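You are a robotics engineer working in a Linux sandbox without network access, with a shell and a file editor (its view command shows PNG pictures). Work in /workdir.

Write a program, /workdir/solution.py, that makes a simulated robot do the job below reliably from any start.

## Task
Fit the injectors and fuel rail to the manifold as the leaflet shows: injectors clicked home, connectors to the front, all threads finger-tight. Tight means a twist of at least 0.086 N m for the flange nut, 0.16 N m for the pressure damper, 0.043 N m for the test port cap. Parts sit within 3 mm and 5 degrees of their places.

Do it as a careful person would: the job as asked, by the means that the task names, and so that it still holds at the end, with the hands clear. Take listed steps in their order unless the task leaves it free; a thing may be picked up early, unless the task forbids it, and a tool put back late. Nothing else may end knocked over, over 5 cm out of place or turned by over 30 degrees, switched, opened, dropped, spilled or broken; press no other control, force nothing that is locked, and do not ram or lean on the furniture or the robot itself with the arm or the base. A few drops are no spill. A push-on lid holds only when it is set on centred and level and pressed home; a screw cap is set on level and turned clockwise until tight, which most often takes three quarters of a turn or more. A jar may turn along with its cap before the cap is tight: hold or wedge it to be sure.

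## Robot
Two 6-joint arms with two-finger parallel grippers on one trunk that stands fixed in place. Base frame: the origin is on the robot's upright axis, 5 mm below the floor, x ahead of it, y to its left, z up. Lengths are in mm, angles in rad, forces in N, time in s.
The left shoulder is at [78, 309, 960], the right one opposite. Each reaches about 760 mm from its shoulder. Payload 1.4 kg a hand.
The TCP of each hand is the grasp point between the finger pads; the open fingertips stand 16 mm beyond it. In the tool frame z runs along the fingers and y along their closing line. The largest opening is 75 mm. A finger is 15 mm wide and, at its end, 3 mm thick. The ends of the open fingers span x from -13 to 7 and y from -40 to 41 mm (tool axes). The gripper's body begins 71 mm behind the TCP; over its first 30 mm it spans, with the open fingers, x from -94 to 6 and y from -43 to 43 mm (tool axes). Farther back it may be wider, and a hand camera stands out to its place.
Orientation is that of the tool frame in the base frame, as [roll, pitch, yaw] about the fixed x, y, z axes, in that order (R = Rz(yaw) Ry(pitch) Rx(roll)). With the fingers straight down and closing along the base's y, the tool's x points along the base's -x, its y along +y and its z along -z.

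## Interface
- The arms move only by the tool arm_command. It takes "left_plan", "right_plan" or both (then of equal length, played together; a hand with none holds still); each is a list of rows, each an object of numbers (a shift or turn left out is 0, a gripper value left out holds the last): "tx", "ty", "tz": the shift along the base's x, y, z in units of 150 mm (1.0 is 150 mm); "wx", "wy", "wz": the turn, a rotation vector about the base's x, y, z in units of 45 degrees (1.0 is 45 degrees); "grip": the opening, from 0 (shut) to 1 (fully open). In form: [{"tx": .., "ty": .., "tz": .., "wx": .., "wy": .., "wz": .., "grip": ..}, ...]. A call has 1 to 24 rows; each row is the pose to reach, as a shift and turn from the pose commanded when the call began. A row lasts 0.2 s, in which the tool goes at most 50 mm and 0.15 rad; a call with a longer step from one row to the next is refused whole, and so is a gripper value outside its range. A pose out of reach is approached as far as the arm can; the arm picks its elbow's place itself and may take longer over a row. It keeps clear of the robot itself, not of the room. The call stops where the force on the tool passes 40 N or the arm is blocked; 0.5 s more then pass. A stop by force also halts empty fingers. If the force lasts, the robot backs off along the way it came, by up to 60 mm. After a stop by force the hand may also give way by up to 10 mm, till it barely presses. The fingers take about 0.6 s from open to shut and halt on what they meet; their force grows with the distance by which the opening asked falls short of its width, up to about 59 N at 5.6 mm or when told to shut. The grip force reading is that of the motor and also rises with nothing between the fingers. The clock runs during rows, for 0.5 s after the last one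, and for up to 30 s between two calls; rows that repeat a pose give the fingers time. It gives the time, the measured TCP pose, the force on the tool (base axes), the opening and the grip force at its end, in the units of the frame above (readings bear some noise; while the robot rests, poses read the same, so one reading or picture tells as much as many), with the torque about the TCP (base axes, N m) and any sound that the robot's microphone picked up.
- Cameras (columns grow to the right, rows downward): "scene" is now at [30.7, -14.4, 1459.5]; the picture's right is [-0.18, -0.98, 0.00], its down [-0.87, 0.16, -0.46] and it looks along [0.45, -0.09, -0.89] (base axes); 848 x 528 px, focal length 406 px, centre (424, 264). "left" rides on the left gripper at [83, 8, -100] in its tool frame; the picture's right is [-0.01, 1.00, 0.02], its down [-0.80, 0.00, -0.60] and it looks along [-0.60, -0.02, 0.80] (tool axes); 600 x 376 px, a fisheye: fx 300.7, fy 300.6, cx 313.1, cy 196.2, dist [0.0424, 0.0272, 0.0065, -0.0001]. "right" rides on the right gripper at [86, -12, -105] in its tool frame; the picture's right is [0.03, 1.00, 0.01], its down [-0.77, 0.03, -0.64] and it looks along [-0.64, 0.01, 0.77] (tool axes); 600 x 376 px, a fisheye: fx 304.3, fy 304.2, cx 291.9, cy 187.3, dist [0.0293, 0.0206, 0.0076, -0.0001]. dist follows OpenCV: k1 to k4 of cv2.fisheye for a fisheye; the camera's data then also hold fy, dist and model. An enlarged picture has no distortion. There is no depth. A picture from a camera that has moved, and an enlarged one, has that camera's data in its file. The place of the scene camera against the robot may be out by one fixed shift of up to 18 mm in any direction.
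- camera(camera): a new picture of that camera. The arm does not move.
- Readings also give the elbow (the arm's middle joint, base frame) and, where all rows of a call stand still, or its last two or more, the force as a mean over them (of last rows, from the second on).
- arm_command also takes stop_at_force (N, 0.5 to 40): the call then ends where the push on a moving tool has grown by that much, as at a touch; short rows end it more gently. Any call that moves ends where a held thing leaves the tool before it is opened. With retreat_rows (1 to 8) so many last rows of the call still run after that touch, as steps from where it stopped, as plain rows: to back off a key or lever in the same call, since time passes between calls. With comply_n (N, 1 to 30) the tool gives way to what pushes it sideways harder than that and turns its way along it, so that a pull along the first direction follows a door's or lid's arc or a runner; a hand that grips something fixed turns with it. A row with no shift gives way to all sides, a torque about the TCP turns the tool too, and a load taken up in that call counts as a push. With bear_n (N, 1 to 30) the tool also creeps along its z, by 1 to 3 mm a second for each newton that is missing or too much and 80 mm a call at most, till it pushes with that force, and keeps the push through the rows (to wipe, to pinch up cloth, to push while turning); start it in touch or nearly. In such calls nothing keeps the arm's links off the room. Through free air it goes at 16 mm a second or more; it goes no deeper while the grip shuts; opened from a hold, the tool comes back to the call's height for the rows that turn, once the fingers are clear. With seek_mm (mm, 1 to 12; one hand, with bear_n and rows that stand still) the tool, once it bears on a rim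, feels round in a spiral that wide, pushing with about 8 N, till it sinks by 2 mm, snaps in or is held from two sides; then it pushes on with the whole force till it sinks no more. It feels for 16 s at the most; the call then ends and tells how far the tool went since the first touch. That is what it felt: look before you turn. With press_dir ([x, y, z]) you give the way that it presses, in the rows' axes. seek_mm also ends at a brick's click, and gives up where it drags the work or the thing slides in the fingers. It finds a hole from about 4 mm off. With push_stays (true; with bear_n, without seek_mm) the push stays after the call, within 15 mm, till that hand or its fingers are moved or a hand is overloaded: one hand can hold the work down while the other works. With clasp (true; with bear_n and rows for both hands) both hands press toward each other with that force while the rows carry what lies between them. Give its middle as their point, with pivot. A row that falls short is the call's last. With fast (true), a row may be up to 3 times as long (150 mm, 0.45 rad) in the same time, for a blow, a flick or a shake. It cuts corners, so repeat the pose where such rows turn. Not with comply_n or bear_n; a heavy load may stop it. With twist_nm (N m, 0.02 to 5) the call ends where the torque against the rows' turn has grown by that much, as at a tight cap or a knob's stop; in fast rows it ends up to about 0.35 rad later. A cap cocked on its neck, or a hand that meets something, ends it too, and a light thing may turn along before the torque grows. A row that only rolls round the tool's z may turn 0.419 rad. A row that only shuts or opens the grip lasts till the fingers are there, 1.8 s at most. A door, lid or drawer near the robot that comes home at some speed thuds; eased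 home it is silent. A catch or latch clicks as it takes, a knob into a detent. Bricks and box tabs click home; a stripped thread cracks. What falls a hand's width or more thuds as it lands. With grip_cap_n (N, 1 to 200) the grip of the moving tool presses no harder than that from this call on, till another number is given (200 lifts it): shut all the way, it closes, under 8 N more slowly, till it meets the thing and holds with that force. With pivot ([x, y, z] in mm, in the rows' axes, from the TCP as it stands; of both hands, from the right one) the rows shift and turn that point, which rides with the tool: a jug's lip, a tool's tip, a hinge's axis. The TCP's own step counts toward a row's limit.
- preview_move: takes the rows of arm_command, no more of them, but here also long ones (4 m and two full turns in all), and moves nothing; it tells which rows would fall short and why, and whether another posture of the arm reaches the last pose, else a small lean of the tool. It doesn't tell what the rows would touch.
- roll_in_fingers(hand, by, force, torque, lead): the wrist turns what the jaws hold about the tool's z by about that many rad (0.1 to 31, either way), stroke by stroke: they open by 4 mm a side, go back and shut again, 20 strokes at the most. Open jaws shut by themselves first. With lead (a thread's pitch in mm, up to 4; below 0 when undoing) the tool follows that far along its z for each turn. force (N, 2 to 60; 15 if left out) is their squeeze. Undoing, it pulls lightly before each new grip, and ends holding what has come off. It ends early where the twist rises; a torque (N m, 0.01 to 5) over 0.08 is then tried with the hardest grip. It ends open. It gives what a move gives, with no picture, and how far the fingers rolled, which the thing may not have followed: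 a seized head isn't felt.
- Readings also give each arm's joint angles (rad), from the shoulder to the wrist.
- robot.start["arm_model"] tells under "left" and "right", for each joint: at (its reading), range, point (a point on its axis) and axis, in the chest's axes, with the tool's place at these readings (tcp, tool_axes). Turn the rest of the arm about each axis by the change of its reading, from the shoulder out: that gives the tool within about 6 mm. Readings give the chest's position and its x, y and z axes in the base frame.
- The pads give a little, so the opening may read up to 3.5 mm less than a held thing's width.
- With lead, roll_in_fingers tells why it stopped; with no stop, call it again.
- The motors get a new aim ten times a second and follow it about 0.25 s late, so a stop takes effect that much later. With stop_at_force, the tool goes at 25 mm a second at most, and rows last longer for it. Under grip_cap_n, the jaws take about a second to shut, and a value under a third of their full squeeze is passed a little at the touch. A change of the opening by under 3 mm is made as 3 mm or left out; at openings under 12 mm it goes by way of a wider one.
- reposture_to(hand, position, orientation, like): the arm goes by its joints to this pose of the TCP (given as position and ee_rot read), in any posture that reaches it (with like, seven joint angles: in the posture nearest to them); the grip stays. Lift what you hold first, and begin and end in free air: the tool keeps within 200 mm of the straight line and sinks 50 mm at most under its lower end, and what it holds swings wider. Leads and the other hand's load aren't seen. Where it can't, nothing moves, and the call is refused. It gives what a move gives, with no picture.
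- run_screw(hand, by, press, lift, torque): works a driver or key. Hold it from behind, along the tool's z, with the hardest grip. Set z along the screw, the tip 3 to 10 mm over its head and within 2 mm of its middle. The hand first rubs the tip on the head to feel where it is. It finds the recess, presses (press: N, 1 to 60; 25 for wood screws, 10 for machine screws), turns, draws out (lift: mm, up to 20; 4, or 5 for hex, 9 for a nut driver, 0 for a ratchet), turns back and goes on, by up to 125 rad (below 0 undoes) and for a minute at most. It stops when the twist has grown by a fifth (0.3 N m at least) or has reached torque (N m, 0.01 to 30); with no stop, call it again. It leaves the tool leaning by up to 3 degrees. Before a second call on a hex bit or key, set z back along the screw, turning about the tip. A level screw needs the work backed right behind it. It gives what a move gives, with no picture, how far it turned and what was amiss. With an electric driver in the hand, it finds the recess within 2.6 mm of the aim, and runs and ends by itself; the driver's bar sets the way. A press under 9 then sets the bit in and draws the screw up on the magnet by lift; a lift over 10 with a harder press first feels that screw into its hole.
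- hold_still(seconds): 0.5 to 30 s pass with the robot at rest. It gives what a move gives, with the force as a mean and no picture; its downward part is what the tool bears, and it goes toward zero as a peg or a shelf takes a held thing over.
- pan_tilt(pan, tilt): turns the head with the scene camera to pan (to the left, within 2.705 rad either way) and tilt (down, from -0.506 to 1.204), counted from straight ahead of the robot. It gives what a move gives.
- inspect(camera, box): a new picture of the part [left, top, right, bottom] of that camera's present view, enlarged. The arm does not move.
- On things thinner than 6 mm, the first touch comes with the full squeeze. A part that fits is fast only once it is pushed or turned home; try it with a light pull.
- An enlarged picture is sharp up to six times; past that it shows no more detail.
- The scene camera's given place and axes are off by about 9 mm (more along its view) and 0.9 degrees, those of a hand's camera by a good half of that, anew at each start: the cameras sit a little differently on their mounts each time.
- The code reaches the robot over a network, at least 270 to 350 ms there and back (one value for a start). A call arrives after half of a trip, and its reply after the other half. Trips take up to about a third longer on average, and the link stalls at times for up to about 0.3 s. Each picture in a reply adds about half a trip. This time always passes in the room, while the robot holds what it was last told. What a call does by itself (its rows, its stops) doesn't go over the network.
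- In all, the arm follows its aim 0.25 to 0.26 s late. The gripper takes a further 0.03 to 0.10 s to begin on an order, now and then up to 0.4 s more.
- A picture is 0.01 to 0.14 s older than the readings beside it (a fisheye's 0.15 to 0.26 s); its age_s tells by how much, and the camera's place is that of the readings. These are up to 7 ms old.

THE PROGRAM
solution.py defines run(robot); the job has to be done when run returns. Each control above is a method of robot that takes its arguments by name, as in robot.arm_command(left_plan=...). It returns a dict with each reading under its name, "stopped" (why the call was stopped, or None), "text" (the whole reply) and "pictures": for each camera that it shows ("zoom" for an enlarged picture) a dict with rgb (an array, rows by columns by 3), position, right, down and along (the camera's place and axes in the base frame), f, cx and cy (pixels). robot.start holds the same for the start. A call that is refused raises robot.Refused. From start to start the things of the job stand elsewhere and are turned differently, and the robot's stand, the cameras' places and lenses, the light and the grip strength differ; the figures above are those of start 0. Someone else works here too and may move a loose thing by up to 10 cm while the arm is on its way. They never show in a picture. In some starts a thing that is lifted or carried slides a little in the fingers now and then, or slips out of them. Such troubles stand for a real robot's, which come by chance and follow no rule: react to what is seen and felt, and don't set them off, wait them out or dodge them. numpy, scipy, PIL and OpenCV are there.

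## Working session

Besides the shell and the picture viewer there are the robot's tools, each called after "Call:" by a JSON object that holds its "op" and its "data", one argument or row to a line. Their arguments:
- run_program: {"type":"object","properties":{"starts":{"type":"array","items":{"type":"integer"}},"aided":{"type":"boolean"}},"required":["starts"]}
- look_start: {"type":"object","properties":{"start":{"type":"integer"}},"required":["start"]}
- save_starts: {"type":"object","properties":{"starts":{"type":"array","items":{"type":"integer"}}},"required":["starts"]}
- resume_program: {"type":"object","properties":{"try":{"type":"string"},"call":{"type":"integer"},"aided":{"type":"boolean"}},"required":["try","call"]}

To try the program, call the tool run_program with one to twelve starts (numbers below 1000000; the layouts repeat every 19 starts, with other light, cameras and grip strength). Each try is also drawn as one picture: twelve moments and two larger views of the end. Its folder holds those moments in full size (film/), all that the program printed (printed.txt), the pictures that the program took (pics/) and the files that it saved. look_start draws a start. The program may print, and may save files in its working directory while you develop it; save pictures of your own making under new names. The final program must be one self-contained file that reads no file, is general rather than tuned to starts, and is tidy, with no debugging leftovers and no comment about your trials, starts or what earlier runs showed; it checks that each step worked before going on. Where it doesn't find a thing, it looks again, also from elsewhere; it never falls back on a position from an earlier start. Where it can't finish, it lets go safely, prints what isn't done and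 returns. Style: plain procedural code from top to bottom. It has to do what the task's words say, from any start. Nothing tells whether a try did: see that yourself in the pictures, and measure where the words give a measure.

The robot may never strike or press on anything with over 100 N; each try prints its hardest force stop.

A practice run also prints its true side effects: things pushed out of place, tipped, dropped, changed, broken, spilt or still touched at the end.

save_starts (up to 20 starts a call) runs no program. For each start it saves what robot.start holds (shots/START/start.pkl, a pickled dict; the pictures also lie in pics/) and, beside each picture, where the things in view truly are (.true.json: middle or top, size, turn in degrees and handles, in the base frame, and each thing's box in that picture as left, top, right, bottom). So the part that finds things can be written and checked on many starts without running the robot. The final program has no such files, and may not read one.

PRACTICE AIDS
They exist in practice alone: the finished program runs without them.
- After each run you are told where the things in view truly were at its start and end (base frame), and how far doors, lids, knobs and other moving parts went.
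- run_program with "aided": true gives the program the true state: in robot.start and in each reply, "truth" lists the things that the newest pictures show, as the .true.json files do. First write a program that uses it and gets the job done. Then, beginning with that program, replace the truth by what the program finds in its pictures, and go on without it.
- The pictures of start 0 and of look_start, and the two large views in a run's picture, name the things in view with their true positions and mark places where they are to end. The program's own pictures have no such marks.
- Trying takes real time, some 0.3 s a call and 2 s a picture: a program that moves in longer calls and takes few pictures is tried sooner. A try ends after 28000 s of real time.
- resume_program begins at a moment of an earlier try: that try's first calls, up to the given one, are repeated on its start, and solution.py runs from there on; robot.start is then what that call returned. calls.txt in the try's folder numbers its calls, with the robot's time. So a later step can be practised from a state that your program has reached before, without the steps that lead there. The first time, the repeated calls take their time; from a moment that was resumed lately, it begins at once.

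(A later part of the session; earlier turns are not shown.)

```bash
cd /workdir && cat src/10_head.py src/20_shapes.py src/40_arm.py
```

```text
"""Fits the seals, injectors, spacers, fuel rail, nuts, cap and damper to the manifold.

Lengths are in mm. Places are given in the bench frame: its origin is on the bench under the middle
of the row of bosses, x points to the back of the manifold, y to the left and z up.
"""
from types import SimpleNamespace

import cv2
import numpy as np
from numpy.linalg import inv, norm
from scipy.spatial import ConvexHull
from scipy.spatial.transform import Rotation

DEG = np.pi / 180
UP = np.array([0, 0, 1.0])
SIDE = {'left': 1, 'right': -1}
W = SimpleNamespace()  # all that the program knows of the robot and the bench


class Trouble(Exception):
    """A step that did not work."""


# ---------------------------------------------------------------- frames

def unit(v):
    v = np.asarray(v, float)
    return v / (norm(v, axis=-1, keepdims=True) + 1e-12)


def about(axis, angle):
    """The turn about a coordinate axis by an angle, or by each of an array of angles."""
    i, j = (axis + 1) % 3, (axis + 2) % 3
    R = np.zeros(np.shape(angle) + (3, 3))
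    R[..., axis, axis] = 1
    R[..., i, i] = R[..., j, j] = np.cos(angle)
    R[..., j, i] = np.sin(angle)
    R[..., i, j] = -R[..., j, i]
    return R


def rx(angle):
    return about(0, angle)


def ry(angle):
    return about(1, angle)


def rz(angle):
    return about(2, angle)


def frame(p=(0, 0, 0), R=np.eye(3)):
    T = np.zeros(np.broadcast_shapes(np.shape(p)[:-1], np.shape(R)[:-2]) + (4, 4))
    T[..., :3, :3], T[..., :3, 3], T[..., 3, 3] = R, p, 1
    return T


def apply(T, P):
    """Points carried by a frame, or by each of an array of frames."""
    P = np.asarray(P, float)
    return P @ np.swapaxes(T[..., :3, :3], -1, -2) + (T[..., :3, 3] if P.ndim == 1 else T[..., None, :3, 3])


def twist(x, pivot=np.zeros(3)):
    """The motion that shifts pivot by x[:3] and turns about it by x[3:]."""
    R = Rotation.from_rotvec(x[3:]).as_matrix()
    return frame(pivot + np.asarray(x[:3]) - R @ pivot, R)


def untwist(T, pivot=np.zeros(3)):
    return np.r_[apply(T, pivot) - pivot, Rotation.from_matrix(T[:3, :3]).as_rotvec()]


def gap(A, B):
    """Shift and turn that take frame A to frame B."""
    return untwist(B @ inv(A), A[:3, 3])


def raised(T, height):
    return frame(UP * height) @ T


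def backed(T, by):
    return T @ frame((0, 0, -by))


def withdrawn(T, by):
    """A tool's frame, moved halfway between straight up and back along its fingers."""
    return frame(unit(UP - T[..., :3, 2]) * by) @ T


def lean_of(T):
    return np.arccos(np.clip(T[2, 2], -1, 1)) / DEG


def wrap(angle, period=2 * np.pi):
    return (angle + period / 2) % period - period / 2


def heading(v):
    return np.arctan2(v[1], v[0])


# ---------------------------------------------------------------- shapes: edges to be seen, and convex solids that hide them

def hull(points):
    points = np.reshape(points, (-1, 3))
    planes = ConvexHull(points, qhull_options='QJ').equations
    planes = planes[np.unique(np.round(planes[:, :3], 2) + 0.0, axis=0, return_index=True)[1]]
    middle = (points.min(0) + points.max(0)) / 2
    return planes, middle, norm(points - middle, axis=1).max()


def loft(rings, seen=True):
    """The shape through a stack of rings. An edge is its two ends and the normals of its two faces."""
    rings = np.array(rings, float)
    r = np.concatenate([rings[:1] * 0 + rings[0].mean(0), rings, rings[:1] * 0 + rings[-1].mean(0)])
    after = np.roll(r, -1, 1)
    face = unit(np.cross(after[1:] - r[:-1], r[1:] - after[:-1]))
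    around = np.stack([r[1:-1], after[1:-1], face[:-1], face[1:]], 2)
    along = np.stack([r[1:-2], r[2:-1], np.roll(face, 1, 1)[1:-1], face[1:-1]], 2)
    edges = np.concatenate([around.reshape(-1, 4, 3), along.reshape(-1, 4, 3)])
    few = rings[:, ::max(1, rings.shape[1] // 12)]
    solids = [hull(few[k:k + 2]) for k in range(len(rings) - 1) if norm(rings[k + 1].mean(0) - rings[k].mean(0)) > 1.2]
    return {'edges': edges if seen else edges[:0], 'solids': solids}


def lathe(profile, x=0, y=0, n=36, turn=0):
    """An upright round or n-sided shape, from pairs of radius and height."""
    a = turn + np.arange(n) * 2 * np.pi / n
    return loft([np.c_[x + r * np.cos(a), y + r * np.sin(a), z + 0 * a] for r, z in profile])


def slab(x0, x1, y0, y1, levels, corner=0.0, seen=True):
    """A box with round corners, from pairs of inset and height."""
    centres = [(x1 - corner, y1 - corner), (x0 + corner, y1 - corner), (x0 + corner, y0 + corner), (x1 - corner, y0 + corner)]
    steps = np.linspace(0, 1, 6) if corner else [0.5]
    rings = []
    for inset, z in levels:
        r = corner - inset if corner else -inset * 2 ** 0.5
        rings.append([(x + r * np.cos((k + s) * np.pi / 2), y + r * np.sin((k + s) * np.pi / 2), z)
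                      for k, (x, y) in enumerate(centres) for s in steps])
    return loft(rings, seen)


def join(*shapes):
    return {'edges': np.concatenate([s['edges'] for s in shapes]), 'solids': sum([s['solids'] for s in shapes], [])}


def moved(shape, T):
    edges = shape['edges'] @ T[:3, :3].T
    edges[:, :2] += T[:3, 3]
    back = inv(T)
    return {'edges': edges, 'solids': [(planes @ back, apply(T, middle), size) for planes, middle, size in shape['solids']]}


BOSSES = [132, 44, -44, -132]
BOSS_TOP, BOSS_FLOOR = 51.1, 47.4
STUDS = [(38, 88), (38, -88)]
POST_TOP, STUD_TOP = 103.4, 142.8
RACK_HOLES = [(x, 245) for x in (-50, -4, 42, 88)]
RACK_BOLTS = np.array([(-79, 245), (116, 245)])
RAIL_STAND = (-106.2, -10, 5)
INJECTOR_HOME, RAIL_HOME = 40.3, 99.6
# The parts and their places, in the leaflet's order.
JOB = ([('seal', frame((0, y, BOSS_FLOOR))) for y in BOSSES]
       + [('injector', frame((0, y, INJECTOR_HOME), rz(np.pi))) for y in BOSSES]
       + [('spacer', frame((x, y, POST_TOP))) for x, y in STUDS]
       + [('rail', frame((0, 0, RAIL_HOME)))]
       + [('nut', frame((x, y, 134.6))) for x, y in STUDS]
       + [('cap', frame((0, 130, 137.9))), ('damper', frame((0, -136, 137.9)))])


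def manifold_shape():
    parts = [slab(-30.3, 109, -195.1, 195.1, [(0, 0), (0, 6.8), (0.5, 7.3)], 8.3),
             slab(-18, 58, -172, 172, [(0, 7.3), (0, 16.5), (1.6, 18.1)], 14.2),
             slab(92, 102.2, -161.3, 161.3, [(0, 23.5), (0, 69.7), (3, 72.8)]),
             slab(-71.3, 108.7, 226.7, 263.2, [(0, 0), (0.2, 23.5)], 5.3),
             slab(-126.5, -85.5, -92.9, 74.1, [(0, 0), (0, 1.8)])]
    a = np.arange(12) * np.pi / 6
    for y in BOSSES:
        parts.append(lathe([(15, 18.1), (15, 50.7), (14.6, BOSS_TOP), (12.2, BOSS_TOP), (11.1, 50.2)], 0, y))
        parts.append(moved(lathe([(15.6, 0), (15.6, 0.3)]), frame((102.2, y, 47.5), ry(np.pi / 2))))
        r = 30 - 18 * np.cos(a)
        runner = [np.c_[57 - r * np.cos(t), y + 18 * np.sin(a), 18 + r * np.sin(t)] for t in np.linspace(0, np.pi / 2, 4)]
        parts.append(loft(runner + [runner[-1] + [35, 0, 0]], seen=False))
    for x, y, z in [(x, y, 7.3) for x in (-18.1, 97.4) for y in (-183, 183)] + [(-2.2, y, 18.1) for y in (-88, 0, 88)]:
        parts += [lathe([(7.4, z), (7.4, z + 1.3)], x, y, 24), lathe([(6.1, z + 1.3), (6.1, z + 5.2), (5.4, z + 6)], x, y, 6, np.pi / 2)]
    for x, y in STUDS:
        parts += [lathe([(14, 18.1), (10.6, 28.4), (9.9, POST_TOP)], x, y), lathe([(3.9, POST_TOP), (3.9, 141.8), (2.8, STUD_TOP)], x, y, 24)]
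    return join(*parts)


def rail_shape():
    """Its origin is in the middle of the row of cups, at their lower rims."""
    def section(y, a, b, c):
        return [(x, y, 24.5 + z) for x, z in [(a, b - c), (a, c - b), (a - c, -b), (c - a, -b), (-a, c - b), (-a, b - c), (c - a, b), (a - c, b)]]
    parts = [loft([section(-158.1, 8, 7, 1.5), section(-155.1, 11, 10, 3), section(155.1, 11, 10, 3), section(158.1, 8, 7, 1.5)])]
    parts += [lathe([(10.9, 0), (10.9, 12.8)], 0, y) for y in BOSSES]
    a = np.linspace(-1.43, 1.43, 13)
    for x, y in STUDS:
        tab = [(11, y - 13.9)] + list(zip(x + 12 * np.cos(a), y + 12 * np.sin(a))) + [(11, y + 13.9)]
        hole = lathe([(4.6, 33.2), (4.6, 33.7)], x, y, 24)
        parts += [loft([[(*p, z) for p in tab] for z in (28.9, 33.7)]), {'edges': hole['edges'][24:48], 'solids': []}]
    parts += [lathe([(9.55, 34.5), (9.55, 37.9)], 0, -136), lathe([(6.85, 37.9), (6.85, 45), (5.5, 46.3)], 0, -136),
              lathe([(6.4, 34.5), (6.4, 37.1)], 0, 130, 6), lathe([(3.9, 37.1), (3.9, 44.6), (2.9, 45.5)], 0, 130, 24)]
    inlet = join(lathe([(8, 158.1), (8, 164.4)], n=6), lathe([(4, 164.4), (4, 188.4)], n=24))
    return join(*parts, moved(inlet, frame((0, 0, 24.5), rx(-np.pi / 2))))


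def finger_shape(opening):
    """Both fingers, in the tool's frame."""
    sections = [(-55, 3.2, 24.2, -80), (-30, 1.8, 13.9, -45.5), (-12.4, 0.7, 6.6, -29.7), (4, 0, 3.8, -16.2), (16, 0, 1.7, -4.7)]
    return join(*[loft([[(x, s * (opening / 2 + y), z) for x, y in [(7, inner), (7, outer), (back, (inner + outer) / 2), (back, inner)][::s]]
                        for z, inner, outer, back in sections]) for s in (-1, 1)])


MANIFOLD = manifold_shape()
LEAFLET = moved(slab(0, 297, -210, 210, [(0, -4), (0, 0)]), frame(UP * 4, ry(-np.pi / 3)))
STAND = slab(-124, -88, -90, 71, [(0, 0), (0, 25)])['solids']
# An injector has its origin at the tip of its nozzle, and its connector points along x.
PLUG_FRAME = frame((0, 0, 35.9), ry(-0.484))
PLUG = moved(join(slab(8, 17.5, -7.9, 7.9, [(0, -4.1), (0, 4.1)]), slab(17.5, 27.6, -7.3, 7.3, [(0, -4.85), (0, 4.85)])), PLUG_FRAME)
PALM = hull([[x, y, z] for x in (9, -94) for y in (-80, 80) for z in (-53, -110)])
SHAPES = {
    'seal': lathe([(10.45, 0), (10.95, 0.5), (10.95, 11.25), (10.25, 11.95), (6.1, 11.95), (5.2, 11.05)]),
    'spacer': lathe([(9, 0), (9.4, 0.4), (9.4, 24.4), (8.7, 25.1), (5.5, 25.1), (4.5, 24.1)]),
    'cap': lathe([(7.35, 0), (7.35, 15), (6.65, 15.75)]),
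    'nut': join(lathe([(8.55, 0), (8.55, 2.15)]), lathe([(7.4, 2.15), (7.4, 9.7), (6.6, 10.5)], n=6), lathe([(4.6, 10.4), (4.6, 10.5)], n=24)),
    'damper': join(lathe([(11.9, 0), (11.9, 13.2)], n=6),
                   lathe([(18, 13.2), (18, 19.8), (19.6, 19.8), (19.6, 23.3), (17.6, 23.8), (17.6, 33.3), (14.1, 37.4)])),
    'injector': join(PLUG, lathe([(3.9, 0), (4.9, 1.5), (4.9, 18.5), (10.4, 18.5), (10.4, 31.7), (10.6, 31.7), (10.6, 50.7), (9, 52.2), (6.25, 52.2),
                                  (6.25, 64.6), (7, 64.6), (7, 67.3), (6.25, 67.3), (6.25, 70.7), (5.1, 72.4), (3, 72.4), (2.9, 72.2)])),
    'rail': rail_shape()}
SIZES = {'seal': (11, 12), 'spacer': (9.4, 25.1), 'cap': (7.4, 15.8), 'nut': (8.7, 10.7), 'damper': (19.6, 37.4),
         'injector': (10.6, 72.4), 'rail': (11, 46.3)}  # radius and height
LOW = ('seal', 'nut', 'cap')


# ---------------------------------------------------------------- the arms and their calibration

JOINT_RANGE = np.array([[-2.583, 3.019], [-1.536, 2.059], [0.035, 3.054], [-1.536, 1.536], [0.035, 3.107], [-2.059, 2.059]])
MID_JOINTS = np.array([0, 0.7, 1.2, 1.2, 1.57, 0])
FOREARM = np.hypot(60, 245)
PLAY = 0.14 * DEG  # how far the arm trails the motor of its first joint, either way

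# The state that the pictures teach: the bench's pose in the base frame, the scene camera's mount, and for each arm its joints'
# offsets, slopes and sag, a drift of the tool that is forgotten as the arm moves on, its camera's and its own mount, and how far
# it overreaches when it is stretched out.
BLOCK = {'left': slice(10, 48), 'right': slice(48, 86)}
DRIFT = np.r_[0.6, 0.6, 0.6, 0.13 * DEG, 0.13 * DEG, 0.13 * DEG]
ARM_MEAN = np.r_[np.zeros(12), np.array([0, 0.2, 1.5, 3, 3, 2]) * DEG / 1000, np.zeros(20)]
ARM_SPREAD = np.r_[np.array([0.6, 0.7, 0.7, 2.5, 2, 2]) * DEG, np.ones(6) * 0.2 * DEG, np.array([0, 0.7, 1, 2, 2, 2]) * DEG / 1000,
                   DRIFT, 5, 5, 9, np.ones(3) * 0.4 * DEG, 9, 4, 4, np.ones(3) * 0.35 * DEG, 4, 6]
STATE_SPREAD = np.r_[40, 40, 25, 5 * DEG, 7, 7, 12, np.ones(3) * 0.7 * DEG, ARM_SPREAD, ARM_SPREAD]


def shoulder(hand):
    return np.array([60, 300 * SIDE[hand], 960.0])


def forward(hand, q):
    """The tool's frame in the base frame, and the lever of the hand's weight about each joint."""
    s, q = SIDE[hand], np.transpose(q)
    links = [(rz(-s * q[0]), (0, 0, -s), (20, 0, 0)), (ry(q[1]), (0, 1, 0), (0, 0, 264)), (ry(q[2]), (0, 1, 0), (-60, 0, 245)),
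             (ry(q[3]), (0, 1, 0), (0, 0, 73.6)), (rx(s * (np.pi / 2 - q[4])), (-s, 0, 0), (0, 0, 0)), (rz(-s * q[5]), (0, 0, -s), (44, 0, 166.7))]
    p, R, points, axes = shoulder(hand), np.eye(3), [], []
    for turn, axis, link in links:
        points.append(p)
        axes.append(R @ axis)
        R = R @ turn
        p = p + R @ link
    weight = p + R @ [-30, 0, -80]
    return frame(p, R), np.stack([-np.cross(axis, weight - point)[..., 2] for axis, point in zip(axes, points)], -1)


def inverse(hand, T):
    """The joint angles for tool frames in the base frame; not numbers where they are out of reach."""
    s = SIDE[hand]
    x, y, z = np.moveaxis(apply(T, (-44, 0, -166.7)) - shoulder(hand), -1, 0)
    swing = np.arctan2(y, x)
    ahead, left = (np.cos(a)[..., None] * T[..., 0, :3] + np.sin(a)[..., None] * T[..., 1, :3] for a in (swing, swing + np.pi / 2))
    pitch = np.arctan2(ahead[..., 2], T[..., 2, 2]) % (2 * np.pi)
    out, up = np.hypot(x, y) - 20 - 73.6 * np.sin(pitch), z - 73.6 * np.cos(pitch)
    bend = (out ** 2 + up ** 2 - 264 ** 2 - FOREARM ** 2) / (2 * 264 * FOREARM)
    bend = np.where(abs(bend) > 1, np.nan, bend)
    lift = np.arctan2(out, up) - np.arctan2(FOREARM * np.sqrt(1 - bend ** 2), 264 + FOREARM * bend)
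    elbow = np.arccos(bend) + np.arctan2(60, 245)
    return np.stack([-s * swing, lift, elbow, pitch - lift - elbow, np.pi / 2 + s * np.arcsin(np.clip(left[..., 2], -1, 1)),
                     -s * np.arctan2(left[..., 0], left[..., 1])], -1)


def joints(hand):
    """The joint readings, the first of them as finely as the pose tells it."""
    q = np.delete(np.array(W.reading[hand + '_joint angles'], float), 2)
    wrist = apply(read_pose(hand), (-44, 0, -166.7)) - shoulder(hand)
    return np.r_[q[0] + wrap(-SIDE[hand] * heading(wrist) - q[0], np.pi), q[1:]]


def read_pose(hand):
    return frame(W.reading[hand + '_position'], Rotation.from_euler('xyz', W.reading[hand + '_ee_rot']).as_matrix())


def opening(hand):
    return W.reading[hand + '_gripper_width']


def push(hand):
    return np.array(W.reading[hand + '_ft_force'])


def drift_of(hand):
    return np.arange(len(W.x))[BLOCK[hand]][18:24]


def bench(x=None):
    x = W.x if x is None else x
    return frame(x[:3], rz(x[3]))


def footing(hand, x):
    """The base frame as an arm has it, in the bench frame."""
    return inv(bench(x)) @ twist(x[BLOCK[hand]][30:36], shoulder(hand))


def joint_errors(hand, q, x):
    offset, slope, sag = x[BLOCK[hand]][:18].reshape(3, 6)
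    return offset + slope * (q - MID_JOINTS) + sag * forward(hand, q)[1]


def stretched(q):
    return np.clip((0.85 - q[..., 2]) / 0.35, 0, 1.1)


def overreach(hand, swing, x):
    """How much farther than it should an arm reaches with its elbow straight, and which way."""
    return x[BLOCK[hand]][36] + x[BLOCK[hand]][37] * (swing - 0.5), rz(-SIDE[hand] * swing) @ [1, 0, 0.15]


def tool_at(hand, q, x):
    """Where the tool truly is at the joint readings q, under the state x."""
    amount, way = overreach(hand, q[..., 0], x)
    return footing(hand, x) @ frame((stretched(q) * amount)[..., None] * way) @ forward(hand, q + joint_errors(hand, q, x))[0] @ twist(x[BLOCK[hand]][18:24])


def tool(hand, x=None):
    """Where the tool truly is now; the pose reads finer than the joints do."""
    q = joints(hand)
    return tool_at(hand, q + np.eye(6)[0] * W.slack[hand], W.x if x is None else x) @ inv(forward(hand, q)[0]) @ read_pose(hand)


def rough_joints(hand, T):
    """About the joint readings for each of the poses T; not numbers where they are out of reach."""
    T = inv(footing(hand, W.x)) @ T
    amount, way = overreach(hand, inverse(hand, T)[..., 0], W.x)
    return inverse(hand, frame(np.maximum(0, -amount)[..., None] * way) @ T) - joint_errors(hand, MID_JOINTS, W.x)


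def joints_for(hand, T):
    """The joint readings at which the tool is truly at T."""
    q = rough_joints(hand, T)
    if np.isnan(q).any():
        raise Trouble('a pose is out of reach')
    for _ in range(3):
        here, *near = tool_at(hand, q + 1e-5 * np.eye(7, 6, -1), W.x)
        q = q + np.clip(np.linalg.solve(np.array([gap(here, pose) for pose in near]).T / 1e-5, gap(here, T)), -0.1, 0.1)
        q[2] = max(q[2], 0.36)
    return q


def mount(hand, x=None):
    return W.mounts[hand] @ twist((W.x if x is None else x)[BLOCK[hand]][24:30])


def eye(camera, x=None):
    x = W.x if x is None else x
    return inv(bench(x)) @ W.head @ twist(x[4:10]) if camera == 'scene' else tool(camera, x) @ mount(camera, x)


def stated_pose(pic):
    return frame(pic['position'], Rotation.from_matrix(np.c_[pic['right'], pic['down'], pic['along']]).as_matrix())


def command(name, **arguments):
    """Calls the robot, keeps its readings and forgets as much of each tool's drift as its move calls for."""
    before = {hand: joints(hand) for hand in SIDE}
    pushed = {hand: push(hand) for hand in SIDE}
    try:
        W.reading = {**W.reading, **getattr(W.robot, name)(**arguments)}
    except W.robot.Refused as refusal:
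        raise Trouble(f'the robot refused a call: {refusal}')
    for hand in SIDE:
        if W.held[hand] and 'snap' in W.reading['text']:
            W.held[hand].clicked = True
        W.slack[hand] = np.clip(W.slack[hand] - joints(hand)[0] + before[hand][0], -PLAY, PLAY)
        if hand + '_plan' in arguments or arguments.get('hand') == hand:
            far = np.exp(-norm(joints(hand) - before[hand]) / 0.8)
            load = norm(push(hand) - pushed[hand])
            kept = 0.75 * far
            drift = drift_of(hand)
            W.x[drift] *= far
            W.P[drift] *= kept
            W.P[:, drift] *= kept
            W.P[drift, drift] += ((1 - kept ** 2) * (1 + 3 * stretched(joints(hand))) + (load / 6) ** 2) * DRIFT ** 2
    return W.reading


def snap(camera, point=None, span=0):
    """A picture, enlarged to span mm around point if one is given."""
    if point is None:
        pic = command('camera', camera=camera)['pictures'][camera]
    else:
        lens, T = W.lenses[camera], eye(camera)
        size = np.array(lens['rgb'].shape[1::-1])
        half = np.clip(lens['f'] * span / norm(point - T[:3, 3]), 60, size[1]) / 2 * np.array([size[0] / size[1] if camera == 'scene' else 1, 1])
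        middle = np.clip(project({**lens, 'T': T}, point)[0], half, size - half)
        pic = command('inspect', camera=camera, box=[int(v) for v in np.r_[middle - half, middle + half]])['pictures']['zoom']
    if camera in SIDE:  # a joint may have crept since the last move
        T = stated_pose(pic) @ inv(W.mounts[camera])
        W.reading[camera + '_position'], W.reading[camera + '_ee_rot'] = T[:3, 3], Rotation.from_matrix(T[:3, :3]).as_euler('xyz')
    return {**pic, 'T': eye(camera)}


def learn(where, shape, pic, pivot, blockers, least=0.3):
    """Updates the state from a picture of a shape; where(x) is the camera's pose in the shape's frame under the state x."""
    seen_from = where(W.x)
    steps = np.diag(STATE_SPREAD * 1e-4 + 1e-12)
    J = np.array([untwist(seen_from @ inv(where(W.x + step)), pivot) / step.sum() for step in steps]).T
    S = J @ W.P @ J.T + loose(0.1, 0.02) ** 2
    fit = search(shape, np.eye(4), [{**pic, 'T': seen_from}], np.linalg.cholesky(S), pivot, blockers)
    good = fit.quality > least and fit.count > 60 and norm(fit.x) < 7
    DEBUG('learn', fit, pivot, good)
    if good:
        gain = W.P @ J.T @ inv(S)
        for _ in range(3):
            W.x = W.x + gain @ untwist(fit.T @ where(W.x) @ inv(seen_from), pivot)
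        W.P = W.P - gain @ (S - fit.spread) @ gain.T
    return good


def own_hand(hand):
    """The solids of a hand, which hide things from its camera."""
    solids = finger_shape(opening(hand) - 1)['solids'] + finger_shape(opening(hand) + 2)['solids'] + [PALM]
    return moved({'edges': np.zeros((0, 4, 3)), 'solids': solids}, tool(hand))['solids']
```

```bash
cd /workdir && cat src/50_move.py src/60_see.py
```

```text
# ---------------------------------------------------------------- room to move

# Upright prisms with round corners: middle x and y, half lengths of the inner rectangle, radius of the corners, top.
FIXED = np.array([(39, 0, 70, 195, 0, 14), (20, 0, 38, 172, 0, 25), (97.1, 0, 5.1, 161, 0, 70), (97.1, 0, 3, 159, 0, 72.8)]
                 + [(18.7, 245, 90, 18.3, 0, 23.5), (18.7, 245, 105, 8, 0, 5), (-106, -10, 20, 83, 0, 5)] + [(-106, y, 19, 7, 0, 40) for y in (-71, 51)]
                 + [row for y in BOSSES for row in [(0, y, 0, 0, 15, BOSS_TOP), (68, y, 24, 0, 18, 67), (45, y, 0, 0, 18, 55)]]
                 + [row for x, y in STUDS for row in [(x, y, 0, 0, 10.5, POST_TOP), (x, y, 0, 0, 4, STUD_TOP)]])
# Upright posts that cover a part: a point of the part, a radius, and how far the top is over that point.
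POSTS = {kind: [(0, 0, height / 2, radius, height / 2)] for kind, (radius, height) in SIZES.items()}
POSTS['injector'] = [(0, 0, 8, 8, 5), (0, 0, 26, 10.6, 10.6), (0, 0, 42, 10.6, 10.6), (0, 0, 56, 7, 7), (0, 0, 66, 7, 7), (18, 0, 45, 9, 8)]
POSTS['rail'] = ([(0, y, 24.5, 12, 10) for y in range(-150, 151, 12)] + [(x, y, 31, 13, 3) for x in (22, 38) for y in (-88, 88)]
                 + [(0, -136, 40, 7, 6.5), (0, 130, 40, 4, 6), (0, 168, 24.5, 8, 8), (0, 182, 24.5, 7, 5)])


def obstacles(without=(), also=()):
    rows = []
    for part in W.parts + list(also):
        if part.T is not None and not any(part is other for other in without):
            for *point, radius, over in POSTS[part.kind]:
                x, y, z = apply(part.T, point)
                if part.T[2, 2] < 0.9 and part.kind != 'injector':
                    radius, over = np.hypot(radius, over), radius
                rows.append((x, y, 0, 0, radius, z + over))
    return np.r_[FIXED, np.reshape(rows, (-1, 6))]


def hand_points(width):
    """Points on a hand, in the tool's frame, each with the room that it is to be given."""
    points = []
    for z in [16, 12, 8, 3, -3, -10, -18, -26, -34, -42, -50, -58, -66]:
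        back, outer = np.interp(z, [-50, -42, -30, -12, 16], [-93, -65, -46, -30, -5]), np.interp(z, [-55, -12, 16], [24, 6.6, 2])
        for x in np.linspace(back, 7, 3 + int((16 - z) / 9)):
            points += [(x, s * (width / 2 + y), z, max(0, 5 - z) / 15) for s in (-1, 1) for y in (0, outer)]
    points += [(x, y, -73, 6) for x in np.linspace(-92, 4, 8) for y in np.linspace(-1, 1, 7) * max(41, width / 2 + 22)]
    points += [(x, y, -88, 8) for x in (-90, -44, 2) for y in (-39, 0, 39)] + [(-86, 0, -104, 22)]
    points += [(-44, 0, z, 34) for z in range(-105, -190, -20)]
    points += [(x, 0, -122, 11) for x in range(-10, 75, 12)] + [(84, y, -122, 19) for y in (-11, 11)]
    return np.array(points)


# Balls that cover the motors at the wrist, in the frame of the link that bears them.
WRIST = np.array([(x, y, z, 25) for x in (-78, -52) for y in (-14, 14) for z in (-14, 14)]
                 + [(x, y, z, 27) for x in (-14, 14) for y in (-22, 22) for z in (-90, -58, -20)], float)


def wrist_frame(hand, T):
    """The frame of the wrist's link for each of the tool's frames T."""
    middle = apply(T, (-44, 0, -166.7))
    swing = heading((middle - apply(inv(bench()), shoulder(hand))).T).T
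    return frame(middle, rz(swing) @ ry(np.arctan2(np.cos(swing) * T[..., 0, 2] + np.sin(swing) * T[..., 1, 2], T[..., 2, 2])))


def clearance(points, T, things):
    """How much more room than they need the points have, up to 20 mm, when carried by each of the frames T."""
    P = apply(T, points[:, :3]).astype(np.float32)
    x, y, z = np.moveaxis(apply(bench().astype(np.float32), P), -1, 0).reshape(3, -1)
    trunk = np.maximum(np.maximum(x - 160, z - 900), abs(y) - 470)
    x, y, z = np.moveaxis(apply(inv(W.leaflet).astype(np.float32), P), -1, 0).reshape(3, -1)
    leaflet = np.maximum(np.maximum(0.5 * z - 0.87 * x, z - 262), abs(y) - 210) - 5
    x, y, z = np.moveaxis(P, -1, 0).reshape(3, -1)
    room = np.minimum(z, np.minimum(trunk, leaflet))
    reach = np.resize(points[:, 3].astype(np.float32) + 20, len(x))
    for mx, my, hx, hy, radius, top in things if len(x) else []:
        if abs(np.clip(mx, x.min(), x.max()) - mx) < hx + radius + 60 and abs(np.clip(my, y.min(), y.max()) - my) < hy + radius + 60:
            i = np.flatnonzero((abs(x - np.float32(mx)) - reach < hx + radius) & (abs(y - np.float32(my)) - reach < hy + radius))
            dx, dy, above = abs(x[i] - mx) - hx, abs(y[i] - my) - hy, z[i] - top
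            aside = np.where((dx > 0) & (dy > 0), np.hypot(dx, dy), np.maximum(dx, dy)) - radius
            room[i] = np.minimum(room[i], np.where((aside > 0) & (above > 0), np.hypot(aside, above), np.maximum(aside, above)))
    return np.minimum((room.reshape(P.shape[:-1]) - points[:, 3]).min(-1), 20)


def room_for(hand, points, T, things):
    return np.minimum(clearance(points, T, things), clearance(WRIST, wrist_frame(hand, T), things))


def strain(hand, T):
    """How awkward each of the poses T is for an arm: 0 is easy, infinite is out of reach."""
    q = rough_joints(hand, T)
    spare = np.minimum(q - JOINT_RANGE[:, 0], JOINT_RANGE[:, 1] - q) - [0.1, 0.1, 0.45, 0.06, 0.3, 0.06]
    cost = (np.maximum(0, 1 - spare / 0.4) ** 2).sum(-1) + 0.3 * (q[..., 4] - np.pi / 2) ** 2
    return np.where(np.all(spare > 0, axis=-1), cost, np.inf)


# ---------------------------------------------------------------- moving

def row(step, width=None):
    values = dict(zip(['tx', 'ty', 'tz', 'wx', 'wy', 'wz'], map(float, np.r_[step[:3] / 150, step[3:] / (np.pi / 4)])))
    return values if width is None else {**values, 'grip': float(np.clip(width / 75, 0, 1))}


def follow(hand, path, **options):
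    """Takes a hand through a list of joint readings. Tells whether nothing stopped it."""
    poses = [read_pose(hand)] + [forward(hand, q)[0] for q in path]
    for k in range(0, len(path), 24):
        rows = [row(gap(poses[k], T)) for T in poses[k + 1:k + 25]]
        if command('arm_command', **{hand + '_plan': rows}, **options)['stopped']:
            return False
    return True


def glide(hand, T, within=2.0):
    """Takes a hand straight to T, and goes after what it falls short by. Tells whether nothing was in its way."""
    most = max(norm(push(hand)) + 8, 16)
    for attempt in range(4):
        q, short = joints_for(hand, T), gap(tool(hand), T)
        if attempt and max(norm(short[:3]), 100 * norm(short[3:]) - 1) < within + 0.15 * attempt:
            break
        swing = q[0] - W.slack[hand] - joints(hand)[0]
        q[0] += np.sign(swing) * PLAY if abs(swing) > PLAY / 3 else -W.slack[hand]
        step = gap(read_pose(hand), forward(hand, q)[0])
        rows = int(np.clip(np.ceil(max(norm(step[:3]) / 15, norm(step[3:]) / 0.12)), 1, 24))
        stopped = command('arm_command', **{hand + '_plan': [row(step * k / rows) for k in range(1, rows + 1)]})['stopped']
        DEBUG('glide', hand, T)
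        if stopped or norm(push(hand)) > most:
            return False
    return True


def between(hand, q0, q1):
    """Joint readings from q0 to q1, a row's way apart."""
    count = 1
    while True:
        path = np.linspace(q0, q1, count + 1)
        poses = forward(hand, path)[0]
        steps = inv(poses[:-1]) @ poses[1:]
        longest = max(norm(steps[:, :3, 3], axis=1).max() / 42, Rotation.from_matrix(steps[:, :3, :3]).magnitude().max() / 0.135)
        if longest <= 1:
            return list(path[1:])
        count = int(np.ceil(count * longest))


def carried_points(hand, width):
    points = hand_points(width)
    if W.held[hand]:
        corners = apply(W.held[hand].in_hand, SHAPES[W.held[hand].kind]['edges'][::9, 0])
        points = np.r_[points, np.c_[corners, np.zeros(len(corners))]]
    return points


def ways_up(hand, q, height, lift):
    """Lists of joint readings that take a hand from q up to a height, and then lift the whole arm by an angle."""
    T = tool_at(hand, q, W.x)
    inward = unit((apply(inv(bench()), shoulder(hand)) - T[:3, 3]) * [1, 1, 0])
    ways = [[]] * int(T[2, 3] >= height)
    for back in (0, 40, 80):
        for nearer in (0, 30, 70):
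            ways.append([backed(T, back)] * (back > 0) + [frame(UP * max(0, height - backed(T, back)[2, 3]) + inward * nearer) @ backed(T, back)])
    for stops in ways:
        if all(strain(hand, stop) < np.inf for stop in stops):
            way = [q] + [joints_for(hand, stop) for stop in stops]
            yield way + [way[-1] - lift * np.eye(6)[1]] * (lift > 0)


def route(hand, q0, q1, points):
    """Joint readings that take the points on a hand from q0 to q1, over the things in their way."""
    things, ends = obstacles(), tool_at(hand, np.array([q0, q1]), W.x)
    spare = room_for(hand, points, ends, things)

    def free(stops, margin):
        poses = tool_at(hand, np.concatenate([stops[:1]] + [np.linspace(a, b, 3 * len(between(hand, a, b)) + 1) for a, b in zip(stops, stops[1:])]), W.x)
        needed = np.min(spare - 1 + norm(poses[:, None, :3, 3] - ends[:, :3, 3], axis=2) * margin / 110, axis=1)
        return np.all(room_for(hand, points, poses, things) >= np.minimum(needed, margin))

    for margin in (14, 7, 2):
        for height, lift in [(height, 0) for height in (0, 90, 130, 170, 210, 250)] + [(170, 0.15), (130, 0.25), (170, 0.3), (90, 0.45)]:
            out, back = (next((way for way in ways_up(hand, q, height, lift) if free(way, margin)), None) for q in (q0, q1))
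            if out and back and free([out[-1], back[-1]], margin):
                stops = out + back[::-1]
                return sum([between(hand, a, b) + [b] for a, b in zip(stops, stops[1:])], [])[:-1]
    raise Trouble('no free way for the arm')


def swing_to(hand, q, width=None):
    if width is not None and opening(hand) > width + 3:
        set_jaws(hand, width)
    if not follow(hand, route(hand, joints(hand), q, carried_points(hand, opening(hand)))):
        raise Trouble('the arm was stopped on its way')
    if width is not None and abs(opening(hand) - width) > 2:
        set_jaws(hand, width)


def park(hand):
    """Folds an arm away, out to its side."""
    q = inverse(hand, frame((130, 550 * SIDE[hand], 1030), rz(1.3 * SIDE[hand]) @ DOWN))
    if norm(joints(hand) - q) > 0.1:
        swing_to(hand, q)


def travel(hand, goal, width=None):
    """Takes a hand to the frame or joint readings goal, with the other arm out of the way."""
    park('left' if hand == 'right' else 'right')
    swing_to(hand, goal if goal.ndim == 1 else joints_for(hand, goal), width)


def set_jaws(hand, width, force=200):
    return command('arm_command', **{hand + '_plan': [row(np.zeros(6), width)]}, grip_cap_n=force)


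DOWN = np.diag([-1.0, 1, -1])
PAD = np.array([2.5, 0, 12])  # the point between the fingertips that a part is held at


# ---------------------------------------------------------------- looking

MIDDLE = np.array([40, 0, 40.0])  # of the manifold
LANDMARKS = np.array([(x, y, 55.0) for x in (0, 90) for y in BOSSES])
SPIN = {'seal': 0.01, 'spacer': 0.01, 'cap': 0.01, 'nut': 20, 'damper': 20, 'injector': 3, 'rail': 1}  # doubt of a turn about the axis


def placed(parts):
    return [moved(SHAPES[part.kind], part.T) for part in parts if part.T is not None]


def middle_of(part, T=None):
    return apply(part.T if T is None else T, (0, 0, SIZES[part.kind][1] / 2))


def on_bench(part):
    return apply(part.T, SHAPES[part.kind]['edges'][:, 0])[:, 2].min() < 3


def scenery(at=np.inf):
    """The solids of all that stands on the bench, but for a part that has its middle at the given point."""
    others = [part for part in W.parts if part.T is not None and norm(middle_of(part) - at) > 6]
    return sum([shape['solids'] for shape in [MANIFOLD, moved(LEAFLET, W.leaflet)] + placed(others)], [])


def blockers(hand, without=None):
    """All that hides things from a hand's camera, but for the manifold and the part without."""
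    solids = own_hand(hand) + sum([shape['solids'] for shape in placed(part for part in W.parts if part is not without)], [])
    if W.held[hand] and W.held[hand] is not without:
        solids += moved(SHAPES[W.held[hand].kind], tool(hand) @ W.held[hand].in_hand)['solids']
    return solids


def take_bearings(hand, pivot):
    """Learns from a picture of the manifold where the hand is."""
    pic, drift, kept = snap(hand), drift_of(hand), W.P.copy()
    for doubt in (0, 5):
        W.P[drift, drift] += (doubt * DRIFT) ** 2
        if learn(lambda x: eye(hand, x), MANIFOLD, pic, pivot, blockers(hand), 0.38):
            return True
    W.P = kept
    return False


def view_poses(hand, target, farthest, floor):
    """Random poses that a hand can take, clear of all things and of the height floor, with its camera toward target."""
    azimuth, lean, tilt, right, down, distance = W.random.uniform((-np.pi, -0.7, -0.5, -0.5, -0.4, 130), (np.pi, 0.7, 0.9, 0.5, 0.05, farthest), (2500, 6)).T
    R = rz(azimuth) @ rx(lean) @ ry(-tilt) @ DOWN
    sight = apply(mount(hand), unit(np.c_[right, down, np.ones(len(R))]) * distance[:, None])
    T = frame(target - np.einsum('nij,nj->ni', R, sight), R)
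    T = T[strain(hand, T) < 1.5]
    return T[room_for(hand, hand_points(75), T, np.r_[obstacles(), [(200, 0, 400, 700, 0, floor)]]) > 12]


def shares_seen(hand, T, P, solids, wide):
    """For each of the poses T, the share of the points that a hand's camera sees, out to so wide a view."""
    carried = apply(inv(T), P).reshape(-1, 3)
    x, y, z = apply(inv(mount(hand)), carried).T
    seen = (abs(x) < wide * z) & (abs(y) < 0.58 * z) & ~hidden(carried, mount(hand)[:3, 3], finger_shape(75)['solids'] + [PALM])
    seen[seen] = ~hidden(np.tile(P, (len(T), 1))[seen], np.repeat((T @ mount(hand))[:, :3, 3], len(P), 0)[seen], solids)
    return seen.reshape(len(T), len(P)).mean(1)


def face(P, hands=None):
    """Takes a hand to where its camera sees the points well, and the manifold too. Tells which hand, if any can."""
    options = []
    for hand in hands or W.hands:
        T = view_poses(hand, P.mean(0), 400, 80 if missing('injector') else 40)
        if len(T):
            sight = (T @ mount(hand))[:, :3, 3] - P.mean(0)
            share = shares_seen(hand, T, P[::1 + len(P) // 25], scenery(at=P.mean(0)), 0.7)
            merit = 3 * share + shares_seen(hand, T, LANDMARKS, [], 1.2) + unit(sight)[:, 2] - norm(sight, axis=1) / 300 - 0.3 * strain(hand, T)
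            options += [(merit.max(), hand, T[merit.argmax()])] * int(share.max() > 0.15)
    if not options:
        return None
    _, hand, T = max(options, key=lambda option: option[0])
    travel(hand, T, 75)
    take_bearings(hand, P.mean(0))
    return hand


def calibrate(hand):
    """Learns how the camera sits from its own fingers, and the joints' errors from views of the manifold. Tells whether it could."""
    T = np.concatenate([view_poses(hand, MIDDLE + (0, y, 0), 560, 110) for y in (-120, 0, 120)])
    T = T[shares_seen(hand, T, LANDMARKS, [], 1) > 0.6]
    if len(T) < 10:
        return False
    distance = norm((T @ mount(hand))[:, :3, 3] - MIDDLE, axis=1)
    views = rough_joints(hand, T[distance < max(340, np.percentile(distance, 30))])
    for width in (20, 45, 75):
        set_jaws(hand, width)
        learn(lambda x: mount(hand, x), finger_shape(opening(hand)), snap(hand, tool(hand)[:3, 3], 60 + width), np.zeros(3), [PALM])
    bent, straight = views[views[:, 2] >= min(0.85, np.median(views[:, 2]))], views[views[:, 2] < 0.62]
    chosen = [bent[norm(bent - np.median(bent, axis=0), axis=1).argmin()]]
    for _ in range(4):
        chosen.append(bent[np.min([norm(bent - q, axis=1) for q in chosen], axis=0).argmax()])
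    if len(straight):
        chosen += [straight[straight[:, 0].argmin()], straight[straight[:, 0].argmax()]]
    good = 0
    for q in chosen:
        travel(hand, q)
        good += take_bearings(hand, MIDDLE)
    return good >= 3


def close_up(hand, part, T):
    return snap(hand) if part.kind == 'rail' else snap(hand, middle_of(part, T), 50 + SIZES[part.kind][1])


def locate(hand, part, mm, lean, spin=1.0, least=0.35):
    """Fits a part that rests somewhere, within so many mm and degrees of its last place. Tells whether it is there."""
    spread = loose(mm, 0) + loose(0, (lean, lean, spin * SPIN[part.kind]), part.T[:3, :3])
    pic = close_up(hand, part, part.T)
    fit = fit_kind(part.kind, part.T, pic, spread, middle_of(part), blockers(hand, part) + MANIFOLD['solids'])
    DEBUG('locate', fit, part, pic)
    if fit.quality > least and fit.count > 25:
        part.T = fit.T
        return True
    return False


def held_pose(hand):
    return tool(hand) @ W.held[hand].in_hand


def locate_in_hand(hand):
    """Fits the part that a hand holds, which may have slid from where it was gripped. Tells whether it was made out."""
    part, T = W.held[hand], tool(hand)
    shape, pic, solids = SHAPES[part.kind], close_up(hand, part, held_pose(hand)), blockers(hand, part) + MANIFOLD['solids']
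    if part.kind == 'seal':  # it squashes in the grip
        across = part.gripped[1, :3]
        shape = moved(shape, frame(R=np.eye(3) - np.outer(across, across) * (1 - min(1, (opening(hand) + 0.3) / 21.9))))
    sight = unit(PAD - mount(hand)[:3, 3])
    shallow = np.eye(6)
    shallow[:3, :3] -= 0.85 * np.outer(sight, sight) * (part.kind in LOW)  # the size of a small part does not tell how far off it is

    def within(mm, degrees):
        spread = np.kron(np.eye(2), T[:3, :3]) @ shallow @ loose((mm, 0.4, mm), (0.7, degrees, 0.7))
        spin = np.r_[0, 0, 0, held_pose(hand)[:3, 2]] * min(SPIN[part.kind], 2.5 * mm) * DEG
        return search(shape, T @ part.gripped, [pic], np.linalg.cholesky(spread @ spread.T + np.outer(spin, spin)), apply(T, PAD), solids)

    fits = near, slid = within(1, 2), within(4, 10)
    fit = slid if slid.quality > near.quality + 0.06 else near
    if fit is slid and fit.quality > 0.3:
        part.gripped = inv(T) @ fit.T
    turn = plug_turn(fit.T, pic, solids) if part.kind == 'injector' else 0
    if abs(turn) > 4 * DEG:
        part.gripped = inv(T) @ fit.T @ frame(R=rz(turn))
        fit = within(1, 2)
    DEBUG('held', fit, part, pic, shape, fits)
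    if fit.quality > 0.3 and fit.count > 25:
        part.in_hand = inv(T) @ fit.T
        return True
    return False
```

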